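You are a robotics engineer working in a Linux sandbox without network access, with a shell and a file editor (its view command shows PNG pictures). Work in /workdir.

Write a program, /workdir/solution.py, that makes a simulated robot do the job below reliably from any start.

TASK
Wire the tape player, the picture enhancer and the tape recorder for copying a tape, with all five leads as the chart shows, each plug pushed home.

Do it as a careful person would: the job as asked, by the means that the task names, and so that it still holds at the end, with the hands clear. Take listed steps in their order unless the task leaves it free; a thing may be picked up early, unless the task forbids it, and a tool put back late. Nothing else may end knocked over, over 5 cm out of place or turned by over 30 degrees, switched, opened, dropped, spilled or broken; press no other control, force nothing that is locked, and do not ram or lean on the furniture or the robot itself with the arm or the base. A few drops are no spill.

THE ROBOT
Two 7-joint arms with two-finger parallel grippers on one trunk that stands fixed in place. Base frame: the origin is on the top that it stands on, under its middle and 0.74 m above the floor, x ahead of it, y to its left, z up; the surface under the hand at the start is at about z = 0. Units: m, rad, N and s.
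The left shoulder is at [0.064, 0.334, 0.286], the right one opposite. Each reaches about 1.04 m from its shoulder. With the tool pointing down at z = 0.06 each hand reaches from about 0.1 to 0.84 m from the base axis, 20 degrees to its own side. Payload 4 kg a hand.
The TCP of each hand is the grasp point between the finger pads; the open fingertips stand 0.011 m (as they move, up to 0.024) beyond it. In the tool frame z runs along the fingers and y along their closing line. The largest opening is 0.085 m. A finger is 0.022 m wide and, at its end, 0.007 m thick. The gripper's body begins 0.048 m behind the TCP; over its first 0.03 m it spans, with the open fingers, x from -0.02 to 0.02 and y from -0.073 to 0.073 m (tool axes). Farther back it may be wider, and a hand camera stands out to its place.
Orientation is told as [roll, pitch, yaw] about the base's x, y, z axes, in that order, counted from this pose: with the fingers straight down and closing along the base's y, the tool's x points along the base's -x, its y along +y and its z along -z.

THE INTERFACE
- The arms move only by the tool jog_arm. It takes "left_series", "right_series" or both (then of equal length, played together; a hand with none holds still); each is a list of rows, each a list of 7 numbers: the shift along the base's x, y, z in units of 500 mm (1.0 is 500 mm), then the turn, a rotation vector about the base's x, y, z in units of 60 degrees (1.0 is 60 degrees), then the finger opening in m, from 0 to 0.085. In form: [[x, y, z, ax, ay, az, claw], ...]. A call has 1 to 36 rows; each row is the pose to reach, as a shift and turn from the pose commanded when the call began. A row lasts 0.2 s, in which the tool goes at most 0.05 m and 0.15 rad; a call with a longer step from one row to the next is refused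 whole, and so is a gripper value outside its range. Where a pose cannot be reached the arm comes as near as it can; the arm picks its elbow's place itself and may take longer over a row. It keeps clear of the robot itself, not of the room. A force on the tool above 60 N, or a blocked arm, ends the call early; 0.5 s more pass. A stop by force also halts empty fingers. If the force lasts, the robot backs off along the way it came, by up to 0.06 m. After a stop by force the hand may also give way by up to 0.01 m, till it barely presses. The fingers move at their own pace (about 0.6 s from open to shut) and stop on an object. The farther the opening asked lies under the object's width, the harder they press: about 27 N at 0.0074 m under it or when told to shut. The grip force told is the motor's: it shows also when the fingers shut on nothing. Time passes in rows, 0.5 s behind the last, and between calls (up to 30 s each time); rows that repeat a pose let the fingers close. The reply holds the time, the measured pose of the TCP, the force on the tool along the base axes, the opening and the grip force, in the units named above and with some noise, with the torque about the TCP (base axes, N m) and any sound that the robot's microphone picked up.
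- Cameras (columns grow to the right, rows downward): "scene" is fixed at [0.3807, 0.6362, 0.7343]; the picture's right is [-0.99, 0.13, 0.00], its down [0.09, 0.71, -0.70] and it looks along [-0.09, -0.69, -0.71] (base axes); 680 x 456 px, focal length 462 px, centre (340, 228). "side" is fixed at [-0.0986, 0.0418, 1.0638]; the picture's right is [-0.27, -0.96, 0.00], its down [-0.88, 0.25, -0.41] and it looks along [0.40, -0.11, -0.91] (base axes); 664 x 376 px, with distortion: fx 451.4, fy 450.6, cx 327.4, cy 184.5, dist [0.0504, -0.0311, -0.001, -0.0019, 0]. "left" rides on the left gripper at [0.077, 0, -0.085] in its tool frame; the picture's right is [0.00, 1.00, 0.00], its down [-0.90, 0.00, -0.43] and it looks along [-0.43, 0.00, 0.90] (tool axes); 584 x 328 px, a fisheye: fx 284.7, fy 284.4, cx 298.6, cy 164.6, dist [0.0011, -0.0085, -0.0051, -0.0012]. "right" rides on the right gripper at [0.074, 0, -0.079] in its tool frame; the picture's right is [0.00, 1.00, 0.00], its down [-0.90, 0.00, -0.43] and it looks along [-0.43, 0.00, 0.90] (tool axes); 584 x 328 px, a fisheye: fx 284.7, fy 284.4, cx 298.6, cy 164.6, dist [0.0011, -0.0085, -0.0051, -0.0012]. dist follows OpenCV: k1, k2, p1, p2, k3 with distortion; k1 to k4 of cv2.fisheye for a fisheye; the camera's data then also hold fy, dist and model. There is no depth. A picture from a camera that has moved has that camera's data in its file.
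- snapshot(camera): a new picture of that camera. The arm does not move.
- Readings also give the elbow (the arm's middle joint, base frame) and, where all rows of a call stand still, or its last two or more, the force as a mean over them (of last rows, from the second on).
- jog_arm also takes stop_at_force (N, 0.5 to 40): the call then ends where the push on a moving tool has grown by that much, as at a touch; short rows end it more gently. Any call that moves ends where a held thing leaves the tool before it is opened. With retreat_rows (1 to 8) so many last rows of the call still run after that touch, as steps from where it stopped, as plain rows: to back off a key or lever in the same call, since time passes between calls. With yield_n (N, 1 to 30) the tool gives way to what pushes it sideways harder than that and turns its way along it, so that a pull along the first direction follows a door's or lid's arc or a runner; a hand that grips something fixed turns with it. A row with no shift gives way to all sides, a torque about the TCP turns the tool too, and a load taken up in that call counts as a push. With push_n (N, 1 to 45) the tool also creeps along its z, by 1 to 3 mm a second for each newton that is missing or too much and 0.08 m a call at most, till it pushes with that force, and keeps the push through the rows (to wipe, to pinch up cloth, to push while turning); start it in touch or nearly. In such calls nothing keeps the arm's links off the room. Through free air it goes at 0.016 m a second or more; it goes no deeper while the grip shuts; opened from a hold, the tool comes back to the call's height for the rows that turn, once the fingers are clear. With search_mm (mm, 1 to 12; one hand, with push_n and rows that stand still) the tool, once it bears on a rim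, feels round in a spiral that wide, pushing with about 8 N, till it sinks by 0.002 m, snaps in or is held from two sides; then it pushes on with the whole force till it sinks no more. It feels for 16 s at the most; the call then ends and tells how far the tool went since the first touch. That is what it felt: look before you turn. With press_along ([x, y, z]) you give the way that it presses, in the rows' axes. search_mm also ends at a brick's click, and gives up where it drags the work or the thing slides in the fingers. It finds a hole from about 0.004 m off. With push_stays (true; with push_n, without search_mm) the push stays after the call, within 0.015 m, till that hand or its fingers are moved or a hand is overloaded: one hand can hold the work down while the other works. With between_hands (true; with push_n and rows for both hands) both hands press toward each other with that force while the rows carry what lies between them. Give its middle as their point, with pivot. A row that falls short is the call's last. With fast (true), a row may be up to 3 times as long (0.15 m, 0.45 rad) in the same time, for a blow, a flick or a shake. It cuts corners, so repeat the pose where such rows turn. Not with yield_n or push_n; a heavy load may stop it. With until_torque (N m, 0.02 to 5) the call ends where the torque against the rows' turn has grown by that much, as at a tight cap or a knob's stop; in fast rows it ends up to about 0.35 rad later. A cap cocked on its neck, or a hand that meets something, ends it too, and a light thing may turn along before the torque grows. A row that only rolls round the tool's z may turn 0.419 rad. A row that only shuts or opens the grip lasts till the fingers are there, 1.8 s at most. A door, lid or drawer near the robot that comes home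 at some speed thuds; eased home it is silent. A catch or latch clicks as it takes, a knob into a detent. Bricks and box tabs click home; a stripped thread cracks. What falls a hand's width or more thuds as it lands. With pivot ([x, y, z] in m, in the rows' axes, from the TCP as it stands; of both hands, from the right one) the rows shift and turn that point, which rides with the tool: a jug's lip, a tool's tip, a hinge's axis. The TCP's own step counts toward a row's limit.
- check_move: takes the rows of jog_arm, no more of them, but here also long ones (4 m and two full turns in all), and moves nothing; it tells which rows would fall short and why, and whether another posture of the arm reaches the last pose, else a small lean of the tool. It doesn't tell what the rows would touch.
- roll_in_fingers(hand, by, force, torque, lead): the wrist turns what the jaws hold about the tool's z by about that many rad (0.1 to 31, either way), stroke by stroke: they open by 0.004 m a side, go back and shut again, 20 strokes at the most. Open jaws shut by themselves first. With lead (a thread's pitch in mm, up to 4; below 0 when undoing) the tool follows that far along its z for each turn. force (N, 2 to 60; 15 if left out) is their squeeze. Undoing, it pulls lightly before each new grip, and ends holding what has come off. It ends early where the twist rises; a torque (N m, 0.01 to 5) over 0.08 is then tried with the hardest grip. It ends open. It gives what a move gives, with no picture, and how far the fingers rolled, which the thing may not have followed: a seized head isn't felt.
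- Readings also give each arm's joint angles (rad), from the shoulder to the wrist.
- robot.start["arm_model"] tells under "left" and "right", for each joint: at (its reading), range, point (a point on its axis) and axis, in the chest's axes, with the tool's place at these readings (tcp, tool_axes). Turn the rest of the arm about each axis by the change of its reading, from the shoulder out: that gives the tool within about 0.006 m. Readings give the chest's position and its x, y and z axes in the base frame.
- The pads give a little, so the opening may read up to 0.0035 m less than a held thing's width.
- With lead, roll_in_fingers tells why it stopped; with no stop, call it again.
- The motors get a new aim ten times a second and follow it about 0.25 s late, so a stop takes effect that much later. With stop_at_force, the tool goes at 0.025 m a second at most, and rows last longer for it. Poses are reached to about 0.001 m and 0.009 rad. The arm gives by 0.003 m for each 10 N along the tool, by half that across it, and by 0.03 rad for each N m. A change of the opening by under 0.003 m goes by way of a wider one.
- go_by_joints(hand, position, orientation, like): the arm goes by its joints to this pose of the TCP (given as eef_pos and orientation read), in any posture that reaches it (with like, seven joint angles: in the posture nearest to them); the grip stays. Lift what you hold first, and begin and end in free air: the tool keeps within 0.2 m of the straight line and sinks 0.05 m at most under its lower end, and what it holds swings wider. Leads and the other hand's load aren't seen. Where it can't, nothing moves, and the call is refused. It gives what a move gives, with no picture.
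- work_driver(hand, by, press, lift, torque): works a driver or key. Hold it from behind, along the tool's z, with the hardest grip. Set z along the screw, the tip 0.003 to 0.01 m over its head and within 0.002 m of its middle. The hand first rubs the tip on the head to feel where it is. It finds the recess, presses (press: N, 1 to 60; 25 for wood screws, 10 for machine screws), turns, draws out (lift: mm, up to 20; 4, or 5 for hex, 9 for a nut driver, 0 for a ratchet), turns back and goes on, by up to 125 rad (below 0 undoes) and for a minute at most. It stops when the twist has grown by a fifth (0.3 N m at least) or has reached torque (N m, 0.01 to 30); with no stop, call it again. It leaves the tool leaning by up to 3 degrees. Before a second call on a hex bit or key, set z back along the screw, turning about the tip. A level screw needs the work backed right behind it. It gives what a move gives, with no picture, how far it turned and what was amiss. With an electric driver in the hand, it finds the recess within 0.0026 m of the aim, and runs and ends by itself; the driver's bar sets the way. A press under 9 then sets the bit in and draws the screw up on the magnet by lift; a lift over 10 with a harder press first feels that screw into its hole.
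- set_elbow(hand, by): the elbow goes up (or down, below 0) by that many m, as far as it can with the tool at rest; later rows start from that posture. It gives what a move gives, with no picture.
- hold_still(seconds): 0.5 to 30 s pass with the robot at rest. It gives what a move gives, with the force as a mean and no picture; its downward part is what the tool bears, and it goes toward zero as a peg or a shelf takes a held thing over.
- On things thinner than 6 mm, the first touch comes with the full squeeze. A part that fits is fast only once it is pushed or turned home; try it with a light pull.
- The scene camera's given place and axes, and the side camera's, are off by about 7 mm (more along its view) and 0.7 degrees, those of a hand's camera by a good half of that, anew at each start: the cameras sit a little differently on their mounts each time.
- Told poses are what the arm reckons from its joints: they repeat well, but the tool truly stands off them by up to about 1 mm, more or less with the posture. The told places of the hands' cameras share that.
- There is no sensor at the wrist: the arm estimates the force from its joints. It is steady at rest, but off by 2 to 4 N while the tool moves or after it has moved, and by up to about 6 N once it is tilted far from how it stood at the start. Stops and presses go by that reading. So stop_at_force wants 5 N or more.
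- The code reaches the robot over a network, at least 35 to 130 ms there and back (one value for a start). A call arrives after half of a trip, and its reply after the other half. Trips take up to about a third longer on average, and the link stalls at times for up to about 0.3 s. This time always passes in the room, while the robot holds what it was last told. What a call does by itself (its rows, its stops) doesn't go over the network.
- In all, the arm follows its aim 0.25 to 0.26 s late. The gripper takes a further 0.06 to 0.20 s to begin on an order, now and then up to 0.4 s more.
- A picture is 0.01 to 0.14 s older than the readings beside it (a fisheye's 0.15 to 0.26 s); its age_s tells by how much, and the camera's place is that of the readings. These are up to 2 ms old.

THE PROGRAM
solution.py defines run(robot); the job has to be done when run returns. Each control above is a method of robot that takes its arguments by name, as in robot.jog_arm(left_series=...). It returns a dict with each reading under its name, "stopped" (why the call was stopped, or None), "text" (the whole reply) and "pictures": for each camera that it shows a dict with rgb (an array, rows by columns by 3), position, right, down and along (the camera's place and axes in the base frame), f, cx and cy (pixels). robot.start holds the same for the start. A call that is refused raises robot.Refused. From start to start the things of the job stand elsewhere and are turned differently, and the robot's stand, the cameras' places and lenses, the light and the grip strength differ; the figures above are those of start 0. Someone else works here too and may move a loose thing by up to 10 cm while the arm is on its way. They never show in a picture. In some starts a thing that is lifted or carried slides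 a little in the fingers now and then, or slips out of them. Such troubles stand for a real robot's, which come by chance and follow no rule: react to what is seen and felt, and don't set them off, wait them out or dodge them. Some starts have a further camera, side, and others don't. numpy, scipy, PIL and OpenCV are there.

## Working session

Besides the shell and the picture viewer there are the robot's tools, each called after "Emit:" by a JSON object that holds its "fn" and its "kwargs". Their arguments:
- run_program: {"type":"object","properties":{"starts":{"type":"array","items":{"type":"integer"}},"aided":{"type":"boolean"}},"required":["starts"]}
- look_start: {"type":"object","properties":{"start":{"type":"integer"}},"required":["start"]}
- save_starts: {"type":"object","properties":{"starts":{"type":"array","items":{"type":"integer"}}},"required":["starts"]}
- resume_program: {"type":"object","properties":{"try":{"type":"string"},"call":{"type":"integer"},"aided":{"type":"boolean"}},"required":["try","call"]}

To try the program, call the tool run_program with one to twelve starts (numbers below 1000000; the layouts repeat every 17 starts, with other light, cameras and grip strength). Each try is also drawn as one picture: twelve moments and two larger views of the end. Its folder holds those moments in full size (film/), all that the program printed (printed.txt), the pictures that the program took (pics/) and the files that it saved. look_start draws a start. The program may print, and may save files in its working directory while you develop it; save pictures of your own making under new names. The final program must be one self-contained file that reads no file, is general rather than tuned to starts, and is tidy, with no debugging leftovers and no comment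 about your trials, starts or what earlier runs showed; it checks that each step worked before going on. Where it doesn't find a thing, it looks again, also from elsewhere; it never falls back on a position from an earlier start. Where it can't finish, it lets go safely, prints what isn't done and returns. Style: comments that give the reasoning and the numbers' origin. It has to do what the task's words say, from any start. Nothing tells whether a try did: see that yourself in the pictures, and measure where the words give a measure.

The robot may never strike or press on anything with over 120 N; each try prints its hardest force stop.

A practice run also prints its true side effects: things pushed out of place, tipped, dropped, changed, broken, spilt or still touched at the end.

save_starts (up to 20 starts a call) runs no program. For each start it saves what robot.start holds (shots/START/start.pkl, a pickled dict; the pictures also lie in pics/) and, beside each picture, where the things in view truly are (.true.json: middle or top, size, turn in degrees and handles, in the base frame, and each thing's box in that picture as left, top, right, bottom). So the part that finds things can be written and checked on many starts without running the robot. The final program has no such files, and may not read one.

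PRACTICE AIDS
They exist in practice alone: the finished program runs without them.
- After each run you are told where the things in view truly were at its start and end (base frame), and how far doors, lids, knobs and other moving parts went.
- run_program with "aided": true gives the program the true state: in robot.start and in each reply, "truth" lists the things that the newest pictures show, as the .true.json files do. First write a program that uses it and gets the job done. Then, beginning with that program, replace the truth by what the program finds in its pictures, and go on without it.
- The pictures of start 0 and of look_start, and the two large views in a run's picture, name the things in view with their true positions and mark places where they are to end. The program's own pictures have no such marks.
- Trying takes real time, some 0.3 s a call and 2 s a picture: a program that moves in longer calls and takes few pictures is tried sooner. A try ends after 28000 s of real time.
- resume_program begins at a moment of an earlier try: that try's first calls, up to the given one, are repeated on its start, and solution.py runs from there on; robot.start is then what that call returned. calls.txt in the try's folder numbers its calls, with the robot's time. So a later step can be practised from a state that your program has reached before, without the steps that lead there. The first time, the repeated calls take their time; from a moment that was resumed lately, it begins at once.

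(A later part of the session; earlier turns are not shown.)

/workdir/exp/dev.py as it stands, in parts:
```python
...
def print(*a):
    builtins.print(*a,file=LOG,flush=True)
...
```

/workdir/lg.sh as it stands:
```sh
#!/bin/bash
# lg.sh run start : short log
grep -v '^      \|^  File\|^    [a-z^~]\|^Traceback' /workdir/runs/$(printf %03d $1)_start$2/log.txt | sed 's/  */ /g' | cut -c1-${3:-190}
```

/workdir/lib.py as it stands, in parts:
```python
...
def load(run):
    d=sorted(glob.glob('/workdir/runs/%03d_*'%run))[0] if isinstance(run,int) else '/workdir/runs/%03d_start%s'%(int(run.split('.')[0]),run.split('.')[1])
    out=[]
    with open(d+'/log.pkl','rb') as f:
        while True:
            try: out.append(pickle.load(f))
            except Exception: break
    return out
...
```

Emit:
{"fn": "run_program", "kwargs": {"starts": [1,2,3,4,5,6,7,8,9,10,11,12], "aided": true}}

```text
start 1: the program ran to its end; ended at 821 s after 368 calls; force stops 0; side effects: none; picture: runs/011_start1/film.png
truly, at the start (base frame, m): yellow lead middle [0.269, 0.042, 0.002]; yellow plug middle [0.292, 0.213, 0.007], turned 167.0 degrees; yellow plug middle [0.246, -0.128, 0.007], turned -6.0 degrees; green lead middle [0.293, -0.271, 0.002]; green plug middle [0.301, -0.099, 0.007], turned 3.0 degrees; green plug middle [0.285, -0.442, 0.007], turned 1.0 degrees; white lead middle [0.297, 0.014, 0.002]; white plug middle [0.333, 0.343, 0.006], turned 174.0 degrees; white plug middle [0.252, -0.315, 0.006], turned -7.0 degrees; red lead middle [0.212, -0.041, 0.002]; red plug middle [0.24, 0.29, 0.007], turned 0.0 degrees; red plug middle [0.153, -0.365, 0.007], turned -20.0 degrees; blue lead middle [0.237, -0.061, 0.002]; blue plug middle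 [0.288, 0.34, 0.007], turned 5.0 degrees; blue plug middle [0.186, -0.461, 0.006], turned -10.0 degrees; tape recorder middle [0.462, -0.285, 0.038], turned -90.0 degrees
truly, at the end (base frame, m): yellow lead middle [0.392, 0.007, 0.17]; yellow plug middle [0.413, 0.077, 0.089], turned -104.0 degrees; yellow plug middle [0.396, -0.037, 0.074], turned -149.0 degrees; green lead middle [0.386, -0.154, 0.17]; green plug middle [0.398, -0.097, 0.074], turned 132.0 degrees; green plug middle [0.409, -0.21, 0.089], turned -56.0 degrees; white lead middle [0.364, -0.032, 0.072]; white plug middle [0.403, 0.176, 0.089], turned -1.0 degrees; white plug middle [0.409, -0.261, 0.089], turned -56.0 degrees; red lead middle [0.358, -0.081, 0.077]; red plug middle [0.408, 0.127, 0.089], turned -106.0 degrees; red plug middle [0.409, -0.31, 0.089], turned 149.0 degrees; blue lead middle [0.359, -0.067, 0.07]; blue plug middle [0.398, 0.226, 0.087], turned -103.0 degrees; blue plug middle [0.409, -0.361, 0.087], turned -129.0 degrees
seated 10 tries [1, 1, 1, 1, 1, 1, 9, 2, 1, 1] wall 1599

start 2: the program ran to its end; ended at 869 s after 386 calls; force stops 0; side effects: none; picture: runs/011_start2/film.png
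truly, at the start (base frame, m): yellow lead middle [0.29, 0.216, 0.002]; yellow plug middle [0.273, 0.387, 0.007], turned 9.0 degrees; yellow plug middle [0.306, 0.045, 0.007], turned 10.0 degrees; green lead middle [0.267, -0.177, 0.002]; green plug middle [0.256, -0.005, 0.007], turned 9.0 degrees; green plug middle [0.277, -0.348, 0.007], turned 7.0 degrees; white lead middle [0.202, 0.007, 0.002]; white plug middle [0.198, 0.339, 0.007], turned 8.0 degrees; white plug middle [0.205, -0.324, 0.006], turned 2.0 degrees; red lead middle [0.227, 0.082, 0.002]; red plug middle [0.215, 0.414, 0.007], turned 5.0 degrees; red plug middle [0.239, -0.249, 0.007], turned 10.0 degrees; blue lead middle [0.157, 0.026, 0.002]; blue plug middle [0.144, 0.43, 0.007], turned 10.0 degrees; blue plug middle [0.17, -0.378, 0.006], turned 3.0 degrees; tape player middle [0.411, 0.255, 0.038], turned -86.0 degrees
truly, at the end (base frame, m): yellow lead middle [0.388, 0.074, 0.123]; yellow plug middle [0.363, 0.175, 0.091], turned -113.0 degrees; yellow plug middle [0.384, 0.06, 0.076], turned 120.0 degrees; green lead middle [0.355, -0.064, 0.167]; green plug middle [0.385, 0.001, 0.074], turned 136.0 degrees; green plug middle [0.369, -0.121, 0.089], turned -80.0 degrees; white lead middle [0.32, 0.044, 0.075]; white plug middle [0.356, 0.276, 0.089], turned -31.0 degrees; white plug middle [0.37, -0.17, 0.089], turned -53.0 degrees; red lead middle [0.317, 0.015, 0.089]; red plug middle [0.359, 0.226, 0.089], turned -101.0 degrees; red plug middle [0.371, -0.22, 0.089], turned -176.0 degrees; blue lead middle [0.306, 0.033, 0.072]; blue plug middle [0.353, 0.326, 0.087], turned -124.0 degrees; blue plug middle [0.373, -0.27, 0.087], turned -178.0 degrees
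seated 10 tries [2, 3, 1, 1, 1, 1, 1, 1, 2, 5] wall 1744

start 3: the program did not end by itself; ended at 946 s after 445 calls; force stops 0; side effects: the physics blew up; tv is still touched; drinks tray is still touched; tv shelf is still touched; deck is still touched; dub yellow lead is still touched; picture: runs/011_start3/film.png
truly, at the start (base frame, m): yellow lead middle [0.404, 0.018, 0.031]; yellow plug middle [0.348, 0.167, 0.007], turned -167.0 degrees; yellow plug middle [0.527, -0.07, 0.067], turned 73.0 degrees; green lead middle [0.408, -0.378, 0.002]; green plug middle [0.39, -0.209, 0.007], turned 4.0 degrees; green plug middle [0.451, -0.544, 0.006], turned 19.0 degrees; white lead middle [0.315, -0.039, 0.002]; white plug middle [0.298, 0.293, 0.007], turned 11.0 degrees; white plug middle [0.335, -0.37, 0.006], turned 5.0 degrees; red lead middle [0.254, -0.216, 0.002]; red plug middle [0.195, 0.11, 0.007], turned 12.0 degrees; red plug middle [0.312, -0.543, 0.007], turned 18.0 degrees; blue lead middle [0.365, -0.258, 0.004]; blue plug middle [0.322, 0.11, 0.008], turned -76.0 degrees; blue plug middle [0.36, -0.656, 0.007], turned 6.0 degrees; wiring chart middle [0.68, -0.078, 0.186], turned -90.0 degrees

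start 4: the program ran to its end; ended at 1186 s after 566 calls; force stops 0; side effects: dub green lead b is still touched; dub red lead is still touched; picture: runs/011_start4/film.png
truly, at the start (base frame, m): yellow lead middle [0.375, 0.257, 0.002]; yellow plug middle [0.374, 0.428, 0.007], turned 4.0 degrees; yellow plug middle [0.376, 0.085, 0.007], turned 5.0 degrees; green lead middle [0.338, -0.253, 0.002]; green plug middle [0.354, -0.082, 0.007], turned 1.0 degrees; green plug middle [0.322, -0.423, 0.007], turned 1.0 degrees; white lead middle [0.308, 0.075, 0.003]; white plug middle [0.311, 0.404, 0.006], turned 2.0 degrees; white plug middle [0.232, -0.242, 0.007], turned 152.0 degrees; red lead middle [0.313, -0.016, 0.003]; red plug middle [0.295, 0.312, 0.006], turned 5.0 degrees; red plug middle [0.352, -0.342, 0.007], turned -151.0 degrees; blue lead middle [0.235, 0.015, 0.002]; blue plug middle [0.211, 0.418, 0.007], turned 12.0 degrees; blue plug middle [0.259, -0.389, 0.006], turned 5.0 degrees; tape recorder middle [0.525, -0.235, 0.038], turned -89.0 degrees
truly, at the end (base frame, m): yellow lead middle [0.46, 0.116, 0.113]; yellow plug middle [0.449, 0.154, 0.089], turned -97.0 degrees; yellow plug middle [0.478, 0.02, 0.074], turned 94.0 degrees; green lead middle [0.478, -0.103, 0.091]; green plug middle [0.483, -0.04, 0.074], turned 92.0 degrees; green plug middle [0.471, -0.161, 0.091], turned 27.0 degrees; white lead middle [0.421, 0.023, 0.072]; white plug middle [0.445, 0.254, 0.089], turned -90.0 degrees; white plug middle [0.471, -0.21, 0.09], turned -62.0 degrees; red lead middle [0.427, -0.013, 0.075]; red plug middle [0.447, 0.204, 0.09], turned -149.0 degrees; red plug middle [0.472, -0.26, 0.09], turned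 -169.0 degrees; blue lead middle [0.409, -0.001, 0.065]; blue plug middle [0.443, 0.304, 0.087], turned -40.0 degrees; blue plug middle [0.473, -0.311, 0.087], turned 89.0 degrees; tape recorder middle [0.525, -0.235, 0.038], turned -89.0 degrees
getattr(self.robot, control)(**arguments)
  File "solution.py", line 1772, in call
    if time.time()-s.t0>LIMIT: raise TimeoutError()
                               ^^^^^^^^^^^^^^^^^^^^
TimeoutError

seated 9 tries [2, 1, 5, 2, 1, 1, 1, 1, 2, 1] wall 2414

start 5: the program ran to its end; ended at 1268 s after 647 calls; force stops 0; side effects: dub yellow lead a is still touched; dub white lead is still touched; dub red lead is still touched; picture: runs/011_start5/film.png
truly, at the start (base frame, m): yellow lead middle [0.35, 0.235, 0.002]; yellow plug middle [0.339, 0.407, 0.007], turned 7.0 degrees; yellow plug middle [0.362, 0.064, 0.007], turned 12.0 degrees; green lead middle [0.298, -0.154, 0.007]; green plug middle [0.382, -0.014, 0.006], turned 141.0 degrees; green plug middle [0.314, -0.309, 0.006], turned 27.0 degrees; white lead middle [0.341, 0.084, 0.007]; white plug middle [0.299, 0.387, 0.006], turned -2.0 degrees; white plug middle [0.256, -0.189, 0.008], turned -89.0 degrees; red lead middle [0.315, -0.13, 0.002]; red plug middle [0.283, 0.2, 0.006], turned 4.0 degrees; red plug middle [0.348, -0.459, 0.007], turned 10.0 degrees; blue lead middle [0.24, -0.088, 0.002]; blue plug middle [0.276, 0.315, 0.007], turned 3.0 degrees; blue plug middle [0.203, -0.49, 0.006], turned -4.0 degrees; tape player middle [0.507, 0.206, 0.038], turned -92.0 degrees
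truly, at the end (base frame, m): yellow lead middle [0.419, 0.081, 0.089]; yellow plug middle [0.451, 0.131, 0.09], turned -113.0 degrees; yellow plug middle [0.455, 0.009, 0.074], turned 177.0 degrees; green lead middle [0.434, -0.122, 0.088]; green plug middle [0.456, -0.051, 0.076], turned -32.0 degrees; green plug middle [0.455, -0.171, 0.089], turned 41.0 degrees; white lead middle [0.463, 0.006, 0.105]; white plug middle [0.454, 0.233, 0.089], turned 106.0 degrees; white plug middle [0.453, -0.221, 0.09], turned 17.0 degrees; red lead middle [0.407, -0.036, 0.074]; red plug middle [0.453, 0.184, 0.089], turned 53.0 degrees; red plug middle [0.452, -0.271, 0.089], turned 84.0 degrees; blue lead middle [0.406, -0.02, 0.07]; blue plug middle [0.456, 0.283, 0.087], turned -91.0 degrees; tape player middle [0.507, 0.206, 0.038], turned -92.0 degrees; picture enhancer middle [0.473, -0.021, 0.03], turned -90.0 degrees
getattr(self.robot, control)(**arguments)
  File "solution.py", line 1772, in call
    if time.time()-s.t0>LIMIT: raise TimeoutError()
                               ^^^^^^^^^^^^^^^^^^^^
TimeoutError

seated 9 tries [1, 1, 1, 2, 2, 2, 7, 1, 1, 1] wall 2401

start 6: the program ran to its end; ended at 1343 s after 694 calls; force stops 0; side effects: none; picture: runs/011_start6/film.png
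truly, at the start (base frame, m): yellow lead middle [0.385, 0.194, 0.002]; yellow plug middle [0.425, 0.361, 0.007], turned -10.0 degrees; yellow plug middle [0.344, 0.027, 0.007], turned -9.0 degrees; green lead middle [0.385, -0.302, 0.002]; green plug middle [0.379, -0.13, 0.007], turned 7.0 degrees; green plug middle [0.391, -0.473, 0.007], turned 6.0 degrees; white lead middle [0.332, -0.123, 0.002]; white plug middle [0.35, 0.207, 0.006], turned 168.0 degrees; white plug middle [0.333, -0.455, 0.006], turned 1.0 degrees; red lead middle [0.295, -0.034, 0.002]; red plug middle [0.331, 0.295, 0.007], turned -6.0 degrees; red plug middle [0.259, -0.364, 0.007], turned 2.0 degrees; blue lead middle [0.216, -0.195, 0.002]; blue plug middle [0.211, 0.209, 0.007], turned 9.0 degrees; blue plug middle [0.221, -0.599, 0.006], turned 2.0 degrees; tape player middle [0.512, 0.151, 0.038], turned -93.0 degrees
truly, at the end (base frame, m): yellow lead middle [0.462, 0.051, 0.106]; yellow plug middle [0.456, 0.079, 0.089], turned 19.0 degrees; yellow plug middle [0.459, -0.041, 0.075], turned -57.0 degrees; green lead middle [0.416, -0.171, 0.127]; green plug middle [0.457, -0.101, 0.074], turned 57.0 degrees; green plug middle [0.46, -0.211, 0.089], turned -82.0 degrees; white lead middle [0.416, -0.039, 0.075]; white plug middle [0.461, 0.178, 0.089], turned -121.0 degrees; white plug middle [0.458, -0.261, 0.089], turned -88.0 degrees; red lead middle [0.426, -0.062, 0.085]; red plug middle [0.457, 0.13, 0.09], turned 95.0 degrees; red plug middle [0.456, -0.31, 0.091], turned -161.0 degrees; blue lead middle [0.411, -0.065, 0.071]; blue plug middle [0.463, 0.228, 0.087], turned -102.0 degrees; blue plug middle [0.454, -0.361, 0.087], turned -126.0 degrees; tape recorder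 middle [0.51, -0.288, 0.038], turned -92.0 degrees
getattr(self.robot, control)(**arguments)
  File "solution.py", line 1772, in call
    if time.time()-s.t0>LIMIT: raise TimeoutError()
                               ^^^^^^^^^^^^^^^^^^^^
TimeoutError

seated 8 tries [1, 1, 2, 3, 2, 7, 4, 1, 1, 1] wall 2402

start 7: the program ran to its end; ended at 1500 s after 804 calls; force stops 0; side effects: none; picture: runs/011_start7/film.png
truly, at the start (base frame, m): yellow lead middle [0.334, 0.213, 0.007]; yellow plug middle [0.368, 0.381, 0.006], turned -13.0 degrees; yellow plug middle [0.287, 0.048, 0.006], turned 162.0 degrees; green lead middle [0.382, -0.22, 0.002]; green plug middle [0.353, -0.051, 0.007], turned 15.0 degrees; green plug middle [0.41, -0.389, 0.007], turned 14.0 degrees; white lead middle [0.319, 0.029, 0.003]; white plug middle [0.305, 0.358, 0.006], turned -3.0 degrees; white plug middle [0.311, -0.298, 0.006], turned 169.0 degrees; red lead middle [0.315, -0.066, 0.002]; red plug middle [0.38, 0.257, 0.007], turned -13.0 degrees; red plug middle [0.279, -0.395, 0.007], turned 1.0 degrees; blue lead middle [0.218, 0.127, 0.002]; blue plug middle [0.19, 0.53, 0.007], turned 12.0 degrees; blue plug middle [0.246, -0.276, 0.006], turned 5.0 degrees; tape recorder middle [0.494, -0.186, 0.038], turned -88.0 degrees
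truly, at the end (base frame, m): yellow lead middle [0.446, 0.093, 0.152]; yellow plug middle [0.448, 0.182, 0.089], turned 35.0 degrees; yellow plug middle [0.438, 0.065, 0.075], turned 141.0 degrees; green lead middle [0.397, -0.068, 0.114]; green plug middle [0.443, 0.006, 0.074], turned 127.0 degrees; green plug middle [0.437, -0.113, 0.089], turned -62.0 degrees; white lead middle [0.394, 0.057, 0.083]; white plug middle [0.445, 0.281, 0.089], turned -64.0 degrees; white plug middle [0.44, -0.163, 0.09], turned -55.0 degrees; red lead middle [0.397, 0.006, 0.07]; red plug middle [0.447, 0.232, 0.089], turned -119.0 degrees; red plug middle [0.442, -0.213, 0.089], turned -83.0 degrees; blue lead middle [0.385, 0.041, 0.07]; blue plug middle [0.444, 0.332, 0.087], turned -106.0 degrees; blue plug middle [0.444, -0.263, 0.087], turned -168.0 degrees; tape recorder middle [0.494, -0.186, 0.038], turned -88.0 degrees
getattr(self.robot, control)(**arguments)
  File "solution.py", line 1772, in call
    if time.time()-s.t0>LIMIT: raise TimeoutError()
                               ^^^^^^^^^^^^^^^^^^^^
TimeoutError

seated 9 tries [1, 1, 2, 1, 2, 1, 10, 1, 2, 1] wall 2402

start 8: the program ran to its end; ended at 1342 s after 668 calls; force stops 0; side effects: none; picture: runs/011_start8/film.png
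truly, at the start (base frame, m): yellow lead middle [0.365, 0.201, 0.002]; yellow plug middle [0.363, 0.373, 0.007], turned 13.0 degrees; yellow plug middle [0.367, 0.03, 0.007], turned 2.0 degrees; green lead middle [0.397, -0.167, 0.002]; green plug middle [0.41, 0.004, 0.007], turned 1.0 degrees; green plug middle [0.383, -0.338, 0.007], turned -1.0 degrees; white lead middle [0.311, -0.016, 0.002]; white plug middle [0.323, 0.313, 0.007], turned 113.0 degrees; white plug middle [0.301, -0.347, 0.007], turned 0.0 degrees; red lead middle [0.349, -0.092, 0.003]; red plug middle [0.274, 0.222, 0.006], turned 29.0 degrees; red plug middle [0.378, -0.421, 0.006], turned -175.0 degrees; blue lead middle [0.247, -0.119, 0.002]; blue plug middle [0.239, 0.285, 0.007], turned 9.0 degrees; blue plug middle [0.255, -0.523, 0.006], turned 2.0 degrees; tape recorder middle [0.511, -0.247, 0.038], turned -86.0 degrees
truly, at the end (base frame, m): yellow lead middle [0.486, 0.061, 0.122]; yellow plug middle [0.458, 0.129, 0.089], turned 4.0 degrees; yellow plug middle [0.448, -0.026, 0.075], turned -51.0 degrees; green lead middle [0.425, -0.15, 0.159]; green plug middle [0.452, -0.087, 0.078], turned 132.0 degrees; green plug middle [0.453, -0.176, 0.089], turned 7.0 degrees; white lead middle [0.408, 0.004, 0.077]; white plug middle [0.448, 0.228, 0.089], turned -81.0 degrees; white plug middle [0.457, -0.225, 0.091], turned -80.0 degrees; red lead middle [0.417, -0.046, 0.082]; red plug middle [0.453, 0.178, 0.089], turned -121.0 degrees; red plug middle [0.46, -0.275, 0.089], turned -101.0 degrees; blue lead middle [0.404, -0.028, 0.07]; blue plug middle [0.443, 0.278, 0.087], turned -102.0 degrees; blue plug middle [0.464, -0.325, 0.088], turned -116.0 degrees; wiring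 chart middle [0.678, 0.037, 0.186], turned -89.0 degrees
getattr(self.robot, control)(**arguments)
  File "solution.py", line 1772, in call
    if time.time()-s.t0>LIMIT: raise TimeoutError()
                               ^^^^^^^^^^^^^^^^^^^^
TimeoutError

seated 8 tries [2, 1, 3, 1, 1, 6, 4, 2, 1, 1] wall 2404

start 9: the program ran to its end; ended at 1291 s after 654 calls; force stops 0; side effects: none; picture: runs/011_start9/film.png
truly, at the start (base frame, m): yellow lead middle [0.36, 0.13, 0.002]; yellow plug middle [0.394, 0.295, 0.007], turned -21.0 degrees; yellow plug middle [0.357, -0.041, 0.007], turned 3.0 degrees; green lead middle [0.326, -0.28, 0.003]; green plug middle [0.352, -0.113, 0.007], turned -82.0 degrees; green plug middle [0.34, -0.449, 0.007], turned 130.0 degrees; white lead middle [0.34, 0.072, 0.002]; white plug middle [0.342, 0.403, 0.007], turned -2.0 degrees; white plug middle [0.341, -0.26, 0.006], turned 1.0 degrees; red lead middle [0.289, -0.004, 0.002]; red plug middle [0.303, 0.327, 0.007], turned 0.0 degrees; red plug middle [0.275, -0.336, 0.007], turned 4.0 degrees; blue lead middle [0.215, -0.087, 0.002]; blue plug middle [0.227, 0.317, 0.007], turned 7.0 degrees; blue plug middle [0.202, -0.491, 0.006], turned -1.0 degrees; tape recorder middle [0.518, -0.3, 0.038], turned -90.0 degrees
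truly, at the end (base frame, m): yellow lead middle [0.444, 0.077, 0.111]; yellow plug middle [0.407, 0.012, 0.075], turned 151.0 degrees; yellow plug middle [0.443, 0.102, 0.089], turned -79.0 degrees; green lead middle [0.427, -0.123, 0.161]; green plug middle [0.402, -0.048, 0.074], turned 82.0 degrees; green plug middle [0.464, -0.224, 0.09], turned -54.0 degrees; white lead middle [0.397, -0.038, 0.084]; white plug middle [0.446, 0.202, 0.089], turned -73.0 degrees; white plug middle [0.465, -0.275, 0.089], turned -57.0 degrees; red lead middle [0.391, -0.076, 0.086]; red plug middle [0.444, 0.151, 0.091], turned -115.0 degrees; red plug middle [0.465, -0.325, 0.089], turned -92.0 degrees; blue lead middle [0.402, -0.063, 0.069]; blue plug middle [0.447, 0.251, 0.087], turned -87.0 degrees; blue plug middle [0.465, -0.375, 0.087], turned -114.0 degrees; tape player middle [0.498, 0.175, 0.038], turned -92.0 degrees
getattr(self.robot, control)(**arguments)
  File "solution.py", line 1772, in call
    if time.time()-s.t0>LIMIT: raise TimeoutError()
                               ^^^^^^^^^^^^^^^^^^^^
TimeoutError

seated 9 tries [5, 3, 1, 1, 1, 1, 5, 1, 1, 1] wall 2402

start 10: the program ran to its end; ended at 1337 s after 656 calls; force stops 0; side effects: dub red lead b is still touched; picture: runs/011_start10/film.png
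truly, at the start (base frame, m): yellow lead middle [0.37, 0.25, 0.002]; yellow plug middle [0.37, 0.422, 0.007], turned 3.0 degrees; yellow plug middle [0.37, 0.078, 0.007], turned 4.0 degrees; green lead middle [0.361, -0.157, 0.002]; green plug middle [0.342, 0.014, 0.007], turned 18.0 degrees; green plug middle [0.375, -0.328, 0.007], turned 7.0 degrees; white lead middle [0.339, 0.124, 0.002]; white plug middle [0.285, 0.451, 0.007], turned -172.0 degrees; white plug middle [0.397, -0.203, 0.007], turned 8.0 degrees; red lead middle [0.247, 0.029, 0.002]; red plug middle [0.193, 0.356, 0.007], turned 12.0 degrees; red plug middle [0.3, -0.299, 0.007], turned 17.0 degrees; blue lead middle [0.309, -0.078, 0.002]; blue plug middle [0.295, 0.326, 0.007], turned 10.0 degrees; blue plug middle [0.323, -0.481, 0.006], turned 3.0 degrees; tape player middle [0.508, 0.268, 0.038], turned -98.0 degrees
truly, at the end (base frame, m): yellow lead middle [0.442, 0.172, 0.099]; yellow plug middle [0.446, 0.2, 0.089], turned 176.0 degrees; yellow plug middle [0.474, 0.095, 0.074], turned -140.0 degrees; green lead middle [0.44, -0.06, 0.151]; green plug middle [0.456, 0.038, 0.075], turned 74.0 degrees; green plug middle [0.465, -0.128, 0.089], turned -57.0 degrees; white lead middle [0.385, -0.072, 0.055]; white plug middle [0.466, -0.177, 0.093], turned 98.0 degrees; white plug middle [0.37, -0.248, 0.007], turned 172.0 degrees; red lead middle [0.432, 0.008, 0.092]; red plug middle [0.452, 0.25, 0.089], turned -85.0 degrees; red plug middle [0.467, -0.228, 0.11], turned -39.0 degrees; blue lead middle [0.308, -0.078, 0.002]; blue plug middle [0.295, 0.326, 0.007], turned 13.0 degrees; blue plug middle [0.32, -0.482, 0.007], turned 9.0 degrees; tape recorder middle [0.52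, -0.202, 0.038], turned -89.0 degrees
getattr(self.robot, control)(**arguments)
  File "solution.py", line 1772, in call
    if time.time()-s.t0>LIMIT: raise TimeoutError()
                               ^^^^^^^^^^^^^^^^^^^^
TimeoutError

seated 5 tries [3, 5, 1, 1, 1, 6, 3, 1, 0, 0] wall 2424

start 11: the program ran to its end; ended at 1330 s after 715 calls; force stops 0; side effects: dub red lead a is still touched; dub white lead is still touched; dub blue lead is still touched; picture: runs/011_start11/film.png
truly, at the start (base frame, m): yellow lead middle [0.371, 0.212, 0.002]; yellow plug middle [0.363, 0.383, 0.007], turned 6.0 degrees; yellow plug middle [0.38, 0.04, 0.007], turned 8.0 degrees; green lead middle [0.346, -0.175, 0.002]; green plug middle [0.338, -0.004, 0.007], turned 9.0 degrees; green plug middle [0.355, -0.347, 0.007], turned 7.0 degrees; white lead middle [0.309, 0.059, 0.002]; white plug middle [0.292, 0.39, 0.007], turned 17.0 degrees; white plug middle [0.325, -0.272, 0.006], turned 4.0 degrees; red lead middle [0.219, 0.01, 0.002]; red plug middle [0.164, 0.336, 0.007], turned 13.0 degrees; red plug middle [0.282, -0.315, 0.007], turned 6.0 degrees; blue lead middle [0.252, -0.109, 0.003]; blue plug middle [0.21, 0.275, 0.006], turned 31.0 degrees; blue plug middle [0.202, -0.503, 0.006], turned 176.0 degrees; tape recorder middle [0.488, -0.252, 0.038], turned -90.0 degrees
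truly, at the end (base frame, m): yellow lead middle [0.453, 0.073, 0.17]; yellow plug middle [0.46, 0.151, 0.089], turned -111.0 degrees; yellow plug middle [0.465, 0.015, 0.075], turned 124.0 degrees; green lead middle [0.436, -0.109, 0.169]; green plug middle [0.466, -0.045, 0.075], turned 112.0 degrees; green plug middle [0.435, -0.177, 0.089], turned -84.0 degrees; white lead middle [0.408, 0.016, 0.07]; white plug middle [0.46, 0.253, 0.091], turned -101.0 degrees; white plug middle [0.435, -0.227, 0.089], turned -61.0 degrees; red lead middle [0.402, -0.037, 0.07]; red plug middle [0.458, 0.196, 0.094], turned -93.0 degrees; red plug middle [0.436, -0.277, 0.089], turned -99.0 degrees; blue lead middle [0.4, -0.014, 0.063]; blue plug middle [0.459, 0.301, 0.087], turned -94.0 degrees; tape player middle [0.512, 0.226, 0.038], turned -90.0 degrees; picture enhancer middle [0.483, -0.015, 0.03], turned -90.0 degrees
getattr(self.robot, control)(**arguments)
  File "solution.py", line 1772, in call
    if time.time()-s.t0>LIMIT: raise TimeoutError()
                               ^^^^^^^^^^^^^^^^^^^^
TimeoutError

seated 7 tries [1, 1, 1, 1, 7, 4, 1, 1, 1, 1] wall 2461

start 12: the program ran to its end; ended at 1270 s after 590 calls; force stops 0; side effects: none; picture: runs/011_start12/film.png
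truly, at the start (base frame, m): yellow lead middle [0.363, 0.226, 0.002]; yellow plug middle [0.353, 0.397, 0.007], turned 7.0 degrees; yellow plug middle [0.373, 0.054, 0.007], turned 8.0 degrees; green lead middle [0.388, -0.181, 0.002]; green plug middle [0.393, -0.009, 0.007], turned 3.0 degrees; green plug middle [0.382, -0.352, 0.007], turned 2.0 degrees; white lead middle [0.318, 0.107, 0.002]; white plug middle [0.312, 0.438, 0.007], turned 8.0 degrees; white plug middle [0.325, -0.225, 0.006], turned 2.0 degrees; red lead middle [0.221, 0.012, 0.003]; red plug middle [0.258, 0.341, 0.006], turned -4.0 degrees; red plug middle [0.192, -0.317, 0.006], turned 177.0 degrees; blue lead middle [0.2, -0.066, 0.002]; blue plug middle [0.136, 0.328, 0.007], turned 12.0 degrees; blue plug middle [0.225, -0.457, 0.006], turned -14.0 degrees; tape player middle [0.518, 0.22, 0.038], turned -90.0 degrees
truly, at the end (base frame, m): yellow lead middle [0.422, -0.082, 0.09]; yellow plug middle [0.397, -0.095, 0.007], turned -13.0 degrees; yellow plug middle [0.469, -0.002, 0.077], turned -7.0 degrees; green lead middle [0.41, -0.105, 0.113]; green plug middle [0.47, -0.061, 0.075], turned 15.0 degrees; green plug middle [0.461, -0.155, 0.092], turned -51.0 degrees; white lead middle [0.413, 0.022, 0.081]; white plug middle [0.465, 0.245, 0.089], turned -87.0 degrees; white plug middle [0.458, -0.205, 0.089], turned -57.0 degrees; red lead middle [0.414, -0.025, 0.075]; red plug middle [0.465, 0.195, 0.089], turned -84.0 degrees; red plug middle [0.454, -0.255, 0.089], turned -139.0 degrees; blue lead middle [0.412, -0.008, 0.068]; blue plug middle [0.465, 0.295, 0.087], turned -87.0 degrees; blue plug middle [0.451, -0.304, 0.087], turned -101.0 degrees; tape player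 middle [0.518, 0.22, 0.038], turned -90.0 degrees
getattr(self.robot, control)(**arguments)
  File "solution.py", line 1772, in call
    if time.time()-s.t0>LIMIT: raise TimeoutError()
                               ^^^^^^^^^^^^^^^^^^^^
TimeoutError

seated 8 tries [10, 5, 3, 1, 1, 1, 2, 1, 2, 1] wall 2401
```

```bash
cd /workdir; cat > tl.sh <<'E'
#!/bin/bash
R=$(printf %03d $1)
cat runs/${R}_*/log.txt | grep '^Setback' | sed 's/[0-9]\+\.[0-9] mm/N mm/; s/left\|right/H/g; s/yellow\|green\|white\|red\|blue/C/; s/row [0-9]*/row/' | cut -c1-150 | sort | uniq -c | sort -rn
echo pops:; cat runs/${R}_*/log.txt | grep 'heard:.*pop' | awk '{print $3}' | sort | uniq -c | tr '\n' ' '
E
chmod +x tl.sh; ./tl.sh 11; echo; ./lg.sh 11 1 150 | grep -v guess
```

```text
     31 Setback: the fingers, N mm apart, do not hold the lead as they should.
     18 Setback: the lead is caught.
     16 Setback: the plug is not where it was measuC.
      8 Setback: no clear way for the H arm.
      6 Setback: no way to take the C plug where it lies.
      3 Setback: the plug did not snap in.
      2 Setback: the robot refused: it found no way there; nothing moved.
      2 Setback: the fingers came down on something.
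      2 Setback: the arm has no room for that move.
      2 Setback: the H arm has no room for the carry.
      1 Setback: no free C plug was found.
pops:
      3 close_views       4 lay_back 
== #14 t15 yellow ('player', 'VIDEO OUT') 1
 PLUG #20 [0.2908 0.2139 0.0065] head 83 tilt 0 match 0.70 err [-1.2 0.9 -0.5] yaw 167.0 tilt 90
 SEAT left roll 0 lean 58 skew -24 rev 0 st 0.019 side 75 to [0.412 0.077 0.094] cost 3.05
 #30 57.9 push_home jog left [0.4164, 0.0907, 0.1088] F [-0.8, -2.6, -0.5] gap 0.0129 heard: snap TOUCH r15
== #32 t61 yellow ('enhancer', 'IN') 1
 PLUG #49 [ 0.2508 -0.1221 0.0065] head -125 tilt 0 match 0.74 err [-1.2 -2.1 -0.5] yaw 144.0 tilt 90
 SEAT left roll 0 lean 42 skew 0 rev 0 st 0.019 side -120 to [ 0.395 -0.037 0.079] cost 0.91
 #61 115.7 push_home jog left [0.3857, -0.0536, 0.0871] F [-0.4, 2.8, 13.3] gap 0.0129 heard: snap
== #63 t119 green ('recorder', 'VIDEO IN') 1
 PLUG #69 [ 0.2845 -0.4438 0.0065] head -92 tilt 0 match 0.88 err [-0.5 -1.8 -0.5] yaw 1.0 tilt 90
 SEAT right roll 0 lean 58 skew 0 rev 0 st 0.019 side -60 to [ 0.407 -0.211 0.094] cost 1.02
 #80 173.0 push_home jog right [0.4164, -0.2247, 0.106] F [-0.7, -1.2, 1.3] gap 0.0129 heard: snap TOUCH r17
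== #82 t176 green ('enhancer', 'OUT') 1
 PLUG #97 [ 0.2858 -0.1032 0.0121] head 16 tilt -29 match 0.83 err [ 0.8 -1.2 -0.9] yaw -37.0 tilt 62
 SEAT left roll 0 lean 42 skew 0 rev 0 st 0.019 side 165 to [ 0.397 -0.097 0.08 ] cost 0.51
 #108 234.8 push_home jog left [0.3813, -0.0928, 0.0894] F [-1.0, 0.2, 0.1] gap 0.0129 heard: snap TOUCH r16
== #110 t238 red ('player', 'SOUND 2') 1
 PLUG #116 [0.2387 0.2912 0.0065] head 85 tilt 0 match 0.90 err [-1.3 1.2 -0.5] yaw 0.0 tilt 90
 SEAT left roll 0 lean 58 skew 0 rev 0 st 0.019 side 75 to [0.407 0.126 0.094] cost 0.64
 #131 290.4 push_home jog left [0.412, 0.1416, 0.1054] F [-0.8, 0.5, 1.2] gap 0.0129 heard: snap TOUCH r17
== #133 t293 white ('recorder', 'SOUND 1') 1
 PLUG #139 [ 0.2503 -0.3167 0.0065] head -97 tilt 0 match 0.72 err [-0.7 -2.7 -0.5] yaw -4.0 tilt 90
 SEAT right roll 0 lean 58 skew 0 rev 0 st 0.019 side -60 to [ 0.408 -0.261 0.094] cost 0.83
 #152 340.6 push_home jog right [0.4165, -0.2745, 0.1046] F [-1.5, -2.4, 2.1] gap 0.0129 heard: snap TOUCH r17
== #154 t344 white ('player', 'SOUND 1') 1
 PLUG #171 [0.3286 0.3041 0.0065] head 83 tilt 0 match 0.62 err [-0.4 0.1 -0.5] yaw 173.0 tilt 90
 SHIFT right roll 0 lean 0 skew 0 rev 0 st 0.007 side 112 to [0.245 0.229 0.008] cost 0.63
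Setback: no clear way for the right arm.
== #173 t387 white ('player', 'SOUND 1') 2
 PLUG #179 [0.3287 0.3042 0.0065] head 83 tilt 0 match 0.64 err [-0.3 0.2 -0.5] yaw 173.0 tilt 90
 SHIFT right roll 0 lean 0 skew 0 rev 0 st 0.007 side 90 to [0.248 0.216 0.008] cost 0.95
Setback: no clear way for the right arm.
== #181 t404 white ('player', 'SOUND 1') 3
 PLUG #187 [0.3287 0.304 0.0065] head 84 tilt 0 match 0.63 err [-0.3 0. -0.5] yaw 173.0 tilt 90
 SHIFT right roll 0 lean 0 skew 0 rev 0 st 0.007 side 90 to [0.248 0.216 0.008] cost 1.01
Setback: no clear way for the right arm.
== #189 t421 red ('recorder', 'SOUND 2') 1
 PLUG #201 [ 0.1507 -0.3552 0.0065] head -103 tilt 0 match 0.88 err [-0.3 -1.2 -0.5] yaw 165.0 tilt 90
 SHIFT left roll 0 lean 50 skew 0 rev 0 st 0.050 side -90 to [ 0.272 -0.183 0.008] cost 1.57
== #212 t474 white ('player', 'SOUND 1') 4
 PLUG #218 [0.3286 0.3041 0.0065] head 83 tilt 0 match 0.64 err [-0.4 0.1 -0.5] yaw 173.0 tilt 90
 SHIFT right roll 0 lean 0 skew 0 rev 0 st 0.007 side 112 to [0.245 0.229 0.008] cost 0.66
Setback: no clear way for the right arm.
== #220 t491 red ('recorder', 'SOUND 2') 2
 PLUG #226 [ 0.2733 -0.2213 0.0065] head -80 tilt 0 match 0.90 err [ 0.3 -2.3 -0.5] yaw -171.0 tilt 90
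 SEAT right roll 0 lean 58 skew 0 rev 0 st 0.019 side -90 to [ 0.408 -0.312 0.094] cost 0.59
 #238 539.9 push_home jog right [0.4083, -0.3267, 0.1051] F [-1.9, -0.6, 1.6] gap 0.0129 heard: snap TOUCH r16
== #240 t543 white ('player', 'SOUND 1') 5
 PLUG #246 [0.3289 0.3039 0.0065] head 83 tilt 0 match 0.60 err [-0.1 -0.1 -0.5] yaw 173.0 tilt 90
 SHIFT right roll 0 lean 0 skew 0 rev 0 st 0.007 side 112 to [0.219 0.174 0.008] cost 1.13
Setback: no clear way for the right arm.
== #248 t559 white ('player', 'SOUND 1') 6
 PLUG #254 [0.3289 0.3041 0.0065] head 83 tilt 0 match 0.63 err [-0.1 0.1 -0.5] yaw 173.0 tilt 90
 SHIFT right roll 0 lean 0 skew 25 rev 0 st 0.007 side 112 to [0.205 0.188 0.008] cost 1.58
Setback: no clear way for the right arm.
== #256 t575 blue ('player', 'PAUSE') 1
 PLUG #262 [0.2889 0.3351 0.0065] head 93 tilt 0 match 0.79 err [-0.1 -1.9 -0.5] yaw 79.0 tilt 90
 SEAT left roll 0 lean 32 skew 0 rev 0 st 0.019 side 75 to [0.398 0.226 0.095] cost 0.97
 #276 627.4 push_home jog left [0.4033, 0.2451, 0.1014] F [-0.7, -1.8, 1.2] gap 0.0129 heard: snap TOUCH r18
== #278 t631 white ('player', 'SOUND 1') 7
 PLUG #285 [0.3288 0.3039 0.0065] head 83 tilt 0 match 0.60 err [-0.2 -0.1 -0.5] yaw 173.0 tilt 90
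 SHIFT right roll 0 lean 0 skew 0 rev 1 st 0.013 side 90 to [0.275 0.236 0.008] cost 1.22
Setback: no clear way for the right arm.
== #287 t652 white ('player', 'SOUND 1') 8
 PLUG #293 [0.3288 0.304 0.0065] head 84 tilt 0 match 0.63 err [-0.2 -0. -0.5] yaw 173.0 tilt 90
 SHIFT right roll 0 lean 0 skew 0 rev 1 st 0.019 side 90 to [0.275 0.23 0.008] cost 1.15
== #306 t698 blue ('recorder', 'PAUSE') 1
 PLUG #318 [ 0.1868 -0.4412 0.0065] head -98 tilt 0 match 0.76 err [-0.2 1.8 -0.5] yaw 172.0 tilt 90
 SEAT right roll 0 lean 58 skew -24 rev 0 st 0.019 side -120 to [ 0.408 -0.362 0.094] cost 1.56
 #328 744.9 push_home jog right [0.4005, -0.3749, 0.1091] F [-0.6, 0.2, 1.1] gap 0.0129 heard: snap TOUCH r17
== #330 t748 white ('player', 'SOUND 1') 9
 PLUG #336 [0.2762 0.2494 0.0065] head 109 tilt 0 match 0.58 err [-0.8 1.4 -0.5] yaw -161.0 tilt 90
 SEAT right roll 0 lean 58 skew -12 rev 0 st 0.019 side -150 to [0.403 0.176 0.094] cost 2.27
 #348 791.9 push_home jog right [0.389, 0.1679, 0.1049] F [-2.9, -4.4, 13.6] gap 0.0129 heard: snap
 REVIEW #350 enhancer
 seated 10 snaps 10 pops 0
 REVIEW #353 player
 seated 10 snaps 10 pops 0
 REVIEW #356 recorder
 seated 10 snaps 10 pops 0
All ten plugs are home.
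```

View /workdir/runs/011_start1/film.png

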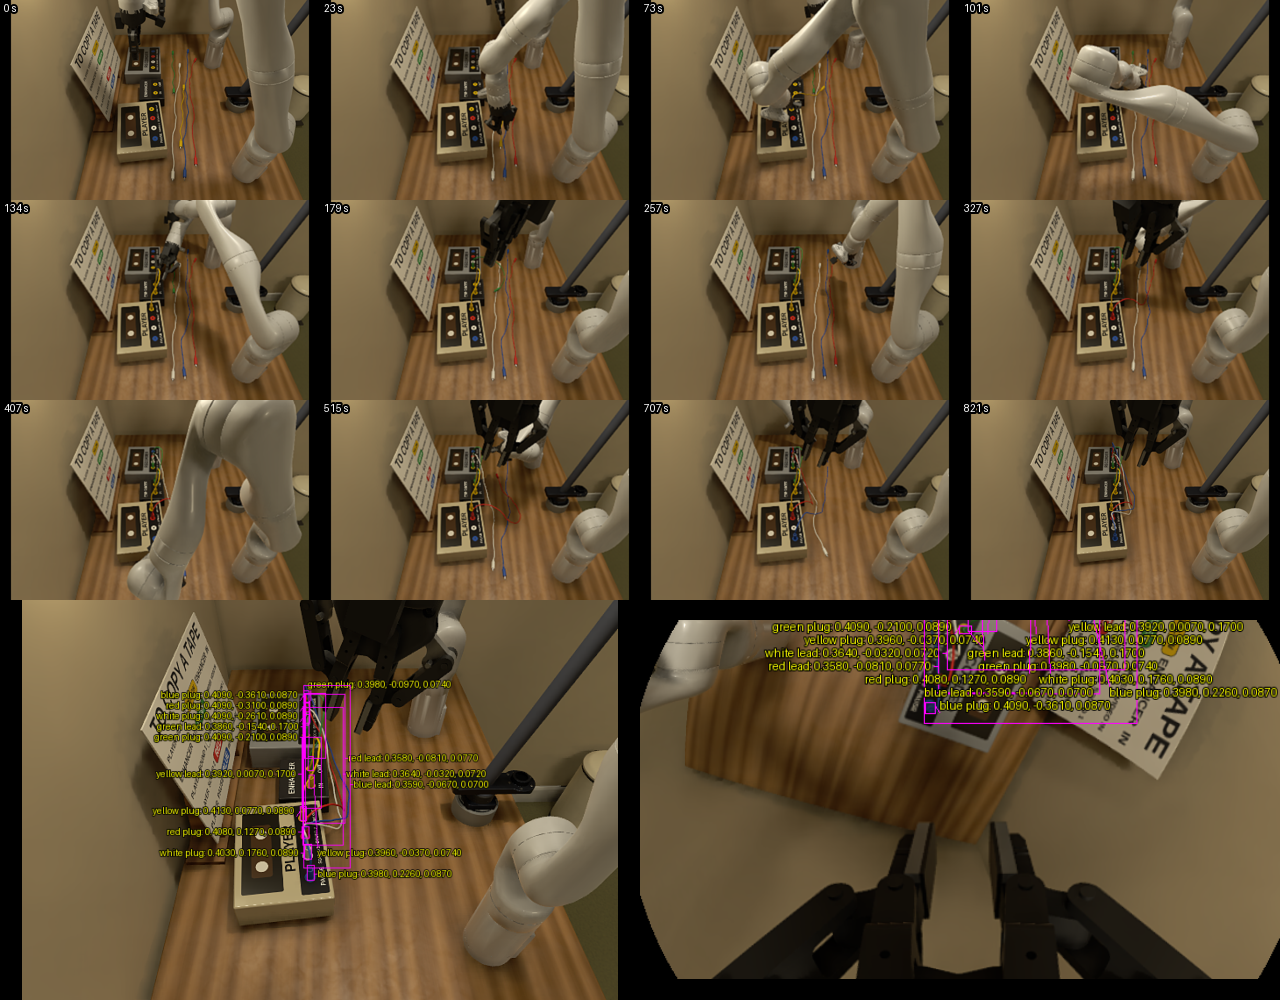

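```bash
cd /workdir && cat > ev.py <<'E'
import sys,re,glob
# ev.py run pattern before [starts]: the lines before each match
run,pat,nb=int(sys.argv[1]),sys.argv[2],int(sys.argv[3])
def short(l):
    l=re.sub(r' +',' ',l.strip()); l=re.sub(r'(\d\.\d\d\d)\d+(?=[,\] ])',r'\1',l); l=re.sub(r'(#\d+) [\d.]+ ',r'\1 ',l); l=l.replace('the held thing left the tool','LEFT').replace(' jog ',' ').replace(', ',' ')
    return re.sub(r'stopped in row (\d+) \(\w+ hand\): ',r'r\1 ',l)[:135]
for d in sorted(glob.glob('runs/%03d_*'%run),key=lambda d:int(d.split('start')[1])):
    s=d.split('start')[1]
    if len(sys.argv)>4 and s not in sys.argv[4:]: continue
    L=open(d+'/log.txt').read().split('\n')
    for i,l in enumerate(L):
        if re.search(pat,l):
            eq=[x for x in L[:i] if x.startswith('==')][-1].split(); pl=([x for x in L[:i] if x.startswith((' SEAT',' SHIFT',' PRESS'))] or [''])[-1]
            print('--',s,eq[3],eq[-1],re.sub(r' to \[.*','',pl),'|',short(l)[:60])
            for x in L[i-nb:i]: print('    ',short(x))
E
python3 ev.py 11 'do not hold' 0; python3 ev.py 11 'is caught' 0
```

```text
-- 4 green 2  SEAT left roll 180 lean 58 skew 0 rev 0 st 0.019 side -165 | Setback: the fingers 6.4 mm apart do not hold the lead as th
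-- 5 white 2  SEAT right roll 120 lean 58 skew 0 rev 0 st 0.019 side 165 | Setback: the fingers 2.9 mm apart do not hold the lead as th
-- 5 white 3  SEAT right roll 30 lean 58 skew 0 rev 0 st 0.019 side 180 | Setback: the fingers 2.9 mm apart do not hold the lead as th
-- 5 white 6  SHIFT left roll 60 lean 0 skew 0 rev 1 st 0.019 side 112 | Setback: the fingers 0.0 mm apart do not hold the lead as th
-- 5 white 7  SEAT right roll 30 lean 50 skew -24 rev 0 st 0.019 side 180 | raise Setback(f"the fingers {1000 * gap:.1f} mm apart do not
-- 5 white 7  SEAT right roll 30 lean 50 skew -24 rev 0 st 0.019 side 180 | <run_path>.Setback: the fingers 3.1 mm apart do not hold the
-- 6 white 3  SHIFT left roll -90 lean -25 skew 0 rev 1 st 0.007 side -158 | Setback: the fingers 0.0 mm apart do not hold the lead as th
-- 6 white 4  SHIFT right roll -30 lean -25 skew -25 rev 1 st 0.013 side 135 | Setback: the fingers 0.0 mm apart do not hold the lead as th
-- 6 white 2  SEAT left roll 30 lean 50 skew 0 rev 0 st 0.019 side 90 | Setback: the fingers 0.0 mm apart do not hold the lead as th
-- 6 white 5  SHIFT left roll -150 lean -25 skew 0 rev 1 st 0.007 side -135 | Setback: the fingers 2.9 mm apart do not hold the lead as th
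-- 6 white 6  SEAT left roll -150 lean 58 skew 0 rev 0 st 0.019 side 180 | Setback: the fingers 2.9 mm apart do not hold the lead as th
-- 6 white 4  SHIFT left roll 30 lean 25 skew 0 rev 0 st 0.019 side 68 | Setback: the fingers 0.0 mm apart do not hold the lead as th
-- 7 white 3  SEAT left roll -30 lean 50 skew 0 rev 0 st 0.019 side 90 | Setback: the fingers 2.6 mm apart do not hold the lead as th
-- 7 white 4  SHIFT left roll -60 lean 50 skew 0 rev 1 st 0.013 side 90 | Setback: the fingers 0.0 mm apart do not hold the lead as th
-- 7 white 5  SEAT left roll 120 lean 58 skew 0 rev 0 st 0.019 side 90 | Setback: the fingers 0.0 mm apart do not hold the lead as th
-- 7 white 6  SHIFT left roll -60 lean 25 skew 0 rev 0 st 0.074 side 112 | Setback: the fingers 0.0 mm apart do not hold the lead as th
-- 7 white 8  SHIFT left roll 0 lean 50 skew 0 rev 0 st 0.013 side 112 | Setback: the fingers 2.6 mm apart do not hold the lead as th
-- 7 white 9  SEAT right roll 0 lean 12 skew -12 rev 0 st 0.019 side -150 | Setback: the fingers 8.3 mm apart do not hold the lead as th
-- 8 white 2  SHIFT left roll -30 lean -25 skew 0 rev 1 st 0.007 side -113 | Setback: the fingers 0.0 mm apart do not hold the lead as th
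-- 8 white 3  SHIFT left roll -60 lean 25 skew 0 rev 1 st 0.074 side -158 | Setback: the fingers 0.0 mm apart do not hold the lead as th
-- 8 white 5  SHIFT right roll 0 lean 50 skew 0 rev 1 st 0.019 side -45 | Setback: the fingers 0.0 mm apart do not hold the lead as th
-- 9 yellow 3  SEAT right roll 0 lean 22 skew 0 rev 0 st 0.019 side 180 | Setback: the fingers 3.2 mm apart do not hold the lead as th
-- 9 white 3  SEAT left roll 60 lean 58 skew -12 rev 0 st 0.019 side 90 | Setback: the fingers 3.2 mm apart do not hold the lead as th
-- 9 white 4  SHIFT right roll -30 lean -25 skew 0 rev 1 st 0.013 side -113 | Setback: the fingers 0.0 mm apart do not hold the lead as th
-- 10 white 1  SHIFT right roll 30 lean 25 skew 0 rev 1 st 0.050 side -67 | Setback: the fingers 0.0 mm apart do not hold the lead as th
-- 10 white 2  SEAT right roll 60 lean 58 skew 0 rev 0 st 0.019 side -60 | Setback: the fingers 2.1 mm apart do not hold the lead as th
-- 10 white 1  SEAT right roll -150 lean 58 skew -12 rev 0 st 0.019 side 165 | Setback: the fingers 2.8 mm apart do not hold the lead as th
-- 10 white 3  SEAT left roll -30 lean 50 skew 0 rev 0 st 0.019 side 75 | Setback: the fingers 0.3 mm apart do not hold the lead as th
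-- 11 red 4  SHIFT left roll -60 lean 50 skew 0 rev 1 st 0.013 side 90 | Setback: the fingers 15.1 mm apart do not hold the lead as t
-- 11 white 3  SEAT left roll 30 lean 50 skew 0 rev 0 st 0.019 side 165 | Setback: the fingers 0.0 mm apart do not hold the lead as th
-- 12 yellow 1  SEAT right roll 30 lean 58 skew 0 rev 0 st 0.019 side -90 | Setback: the fingers 0.0 mm apart do not hold the lead as th
-- 12 green 1  SHIFT left roll 30 lean 50 skew 0 rev 0 st 0.050 side -90 | Setback: the fingers 0.4 mm apart do not hold the lead as th
-- 12 yellow 6  SEAT left roll 0 lean 32 skew 24 rev 0 st 0.019 side -135 | Setback: the fingers 0.0 mm apart do not hold the lead as th
-- 3 green 1  SHIFT left roll 0 lean 0 skew 0 rev 1 st 0.007 side 112 | Setback: the lead is caught.
-- 3 green 2  SHIFT right roll 0 lean 0 skew 0 rev 0 st 0.007 side 112 | Setback: the lead is caught.
-- 3 green 3  SHIFT left roll 0 lean 0 skew 0 rev 1 st 0.013 side 112 | Setback: the lead is caught.
-- 3 green 1  SHIFT left roll 0 lean 0 skew 0 rev 1 st 0.013 side 112 | Setback: the lead is caught.
-- 3 green 4  SHIFT left roll 0 lean 0 skew 0 rev 0 st 0.013 side 112 | Setback: the lead is caught.
-- 3 green 2  SHIFT left roll 0 lean 0 skew 0 rev 0 st 0.013 side 112 | Setback: the lead is caught.
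-- 3 green 5  SHIFT left roll 0 lean 0 skew 0 rev 1 st 0.013 side 112 | Setback: the lead is caught.
-- 3 green 3  SHIFT left roll 0 lean 0 skew 0 rev 1 st 0.013 side 112 | Setback: the lead is caught.
-- 3 green 6  SHIFT left roll 0 lean 0 skew 0 rev 1 st 0.019 side 112 | Setback: the lead is caught.
-- 3 green 4  SHIFT left roll 0 lean 0 skew 0 rev 1 st 0.019 side 112 | Setback: the lead is caught.
-- 3 green 7  SHIFT left roll 0 lean 0 skew 0 rev 1 st 0.019 side 112 | Setback: the lead is caught.
-- 3 green 5  SHIFT left roll 0 lean 0 skew 0 rev 0 st 0.013 side 112 | Setback: the lead is caught.
-- 3 green 8  SHIFT left roll 0 lean 0 skew 0 rev 1 st 0.019 side 112 | Setback: the lead is caught.
-- 3 green 6  SHIFT left roll 0 lean 0 skew 0 rev 1 st 0.019 side 112 | Setback: the lead is caught.
-- 3 green 7  SHIFT right roll 0 lean -50 skew 25 rev 1 st 0.019 side 112 | Setback: the lead is caught.
-- 4 green 3  SHIFT left roll 30 lean -25 skew 0 rev 0 st 0.007 side -135 | Setback: the lead is caught.
-- 11 red 5  SEAT left roll 0 lean 58 skew 0 rev 0 st 0.019 side 105 | Setback: the lead is caught.
-- 12 yellow 9  SHIFT left roll -60 lean 25 skew 0 rev 0 st 0.086 side 180 | Setback: the lead is caught.
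```

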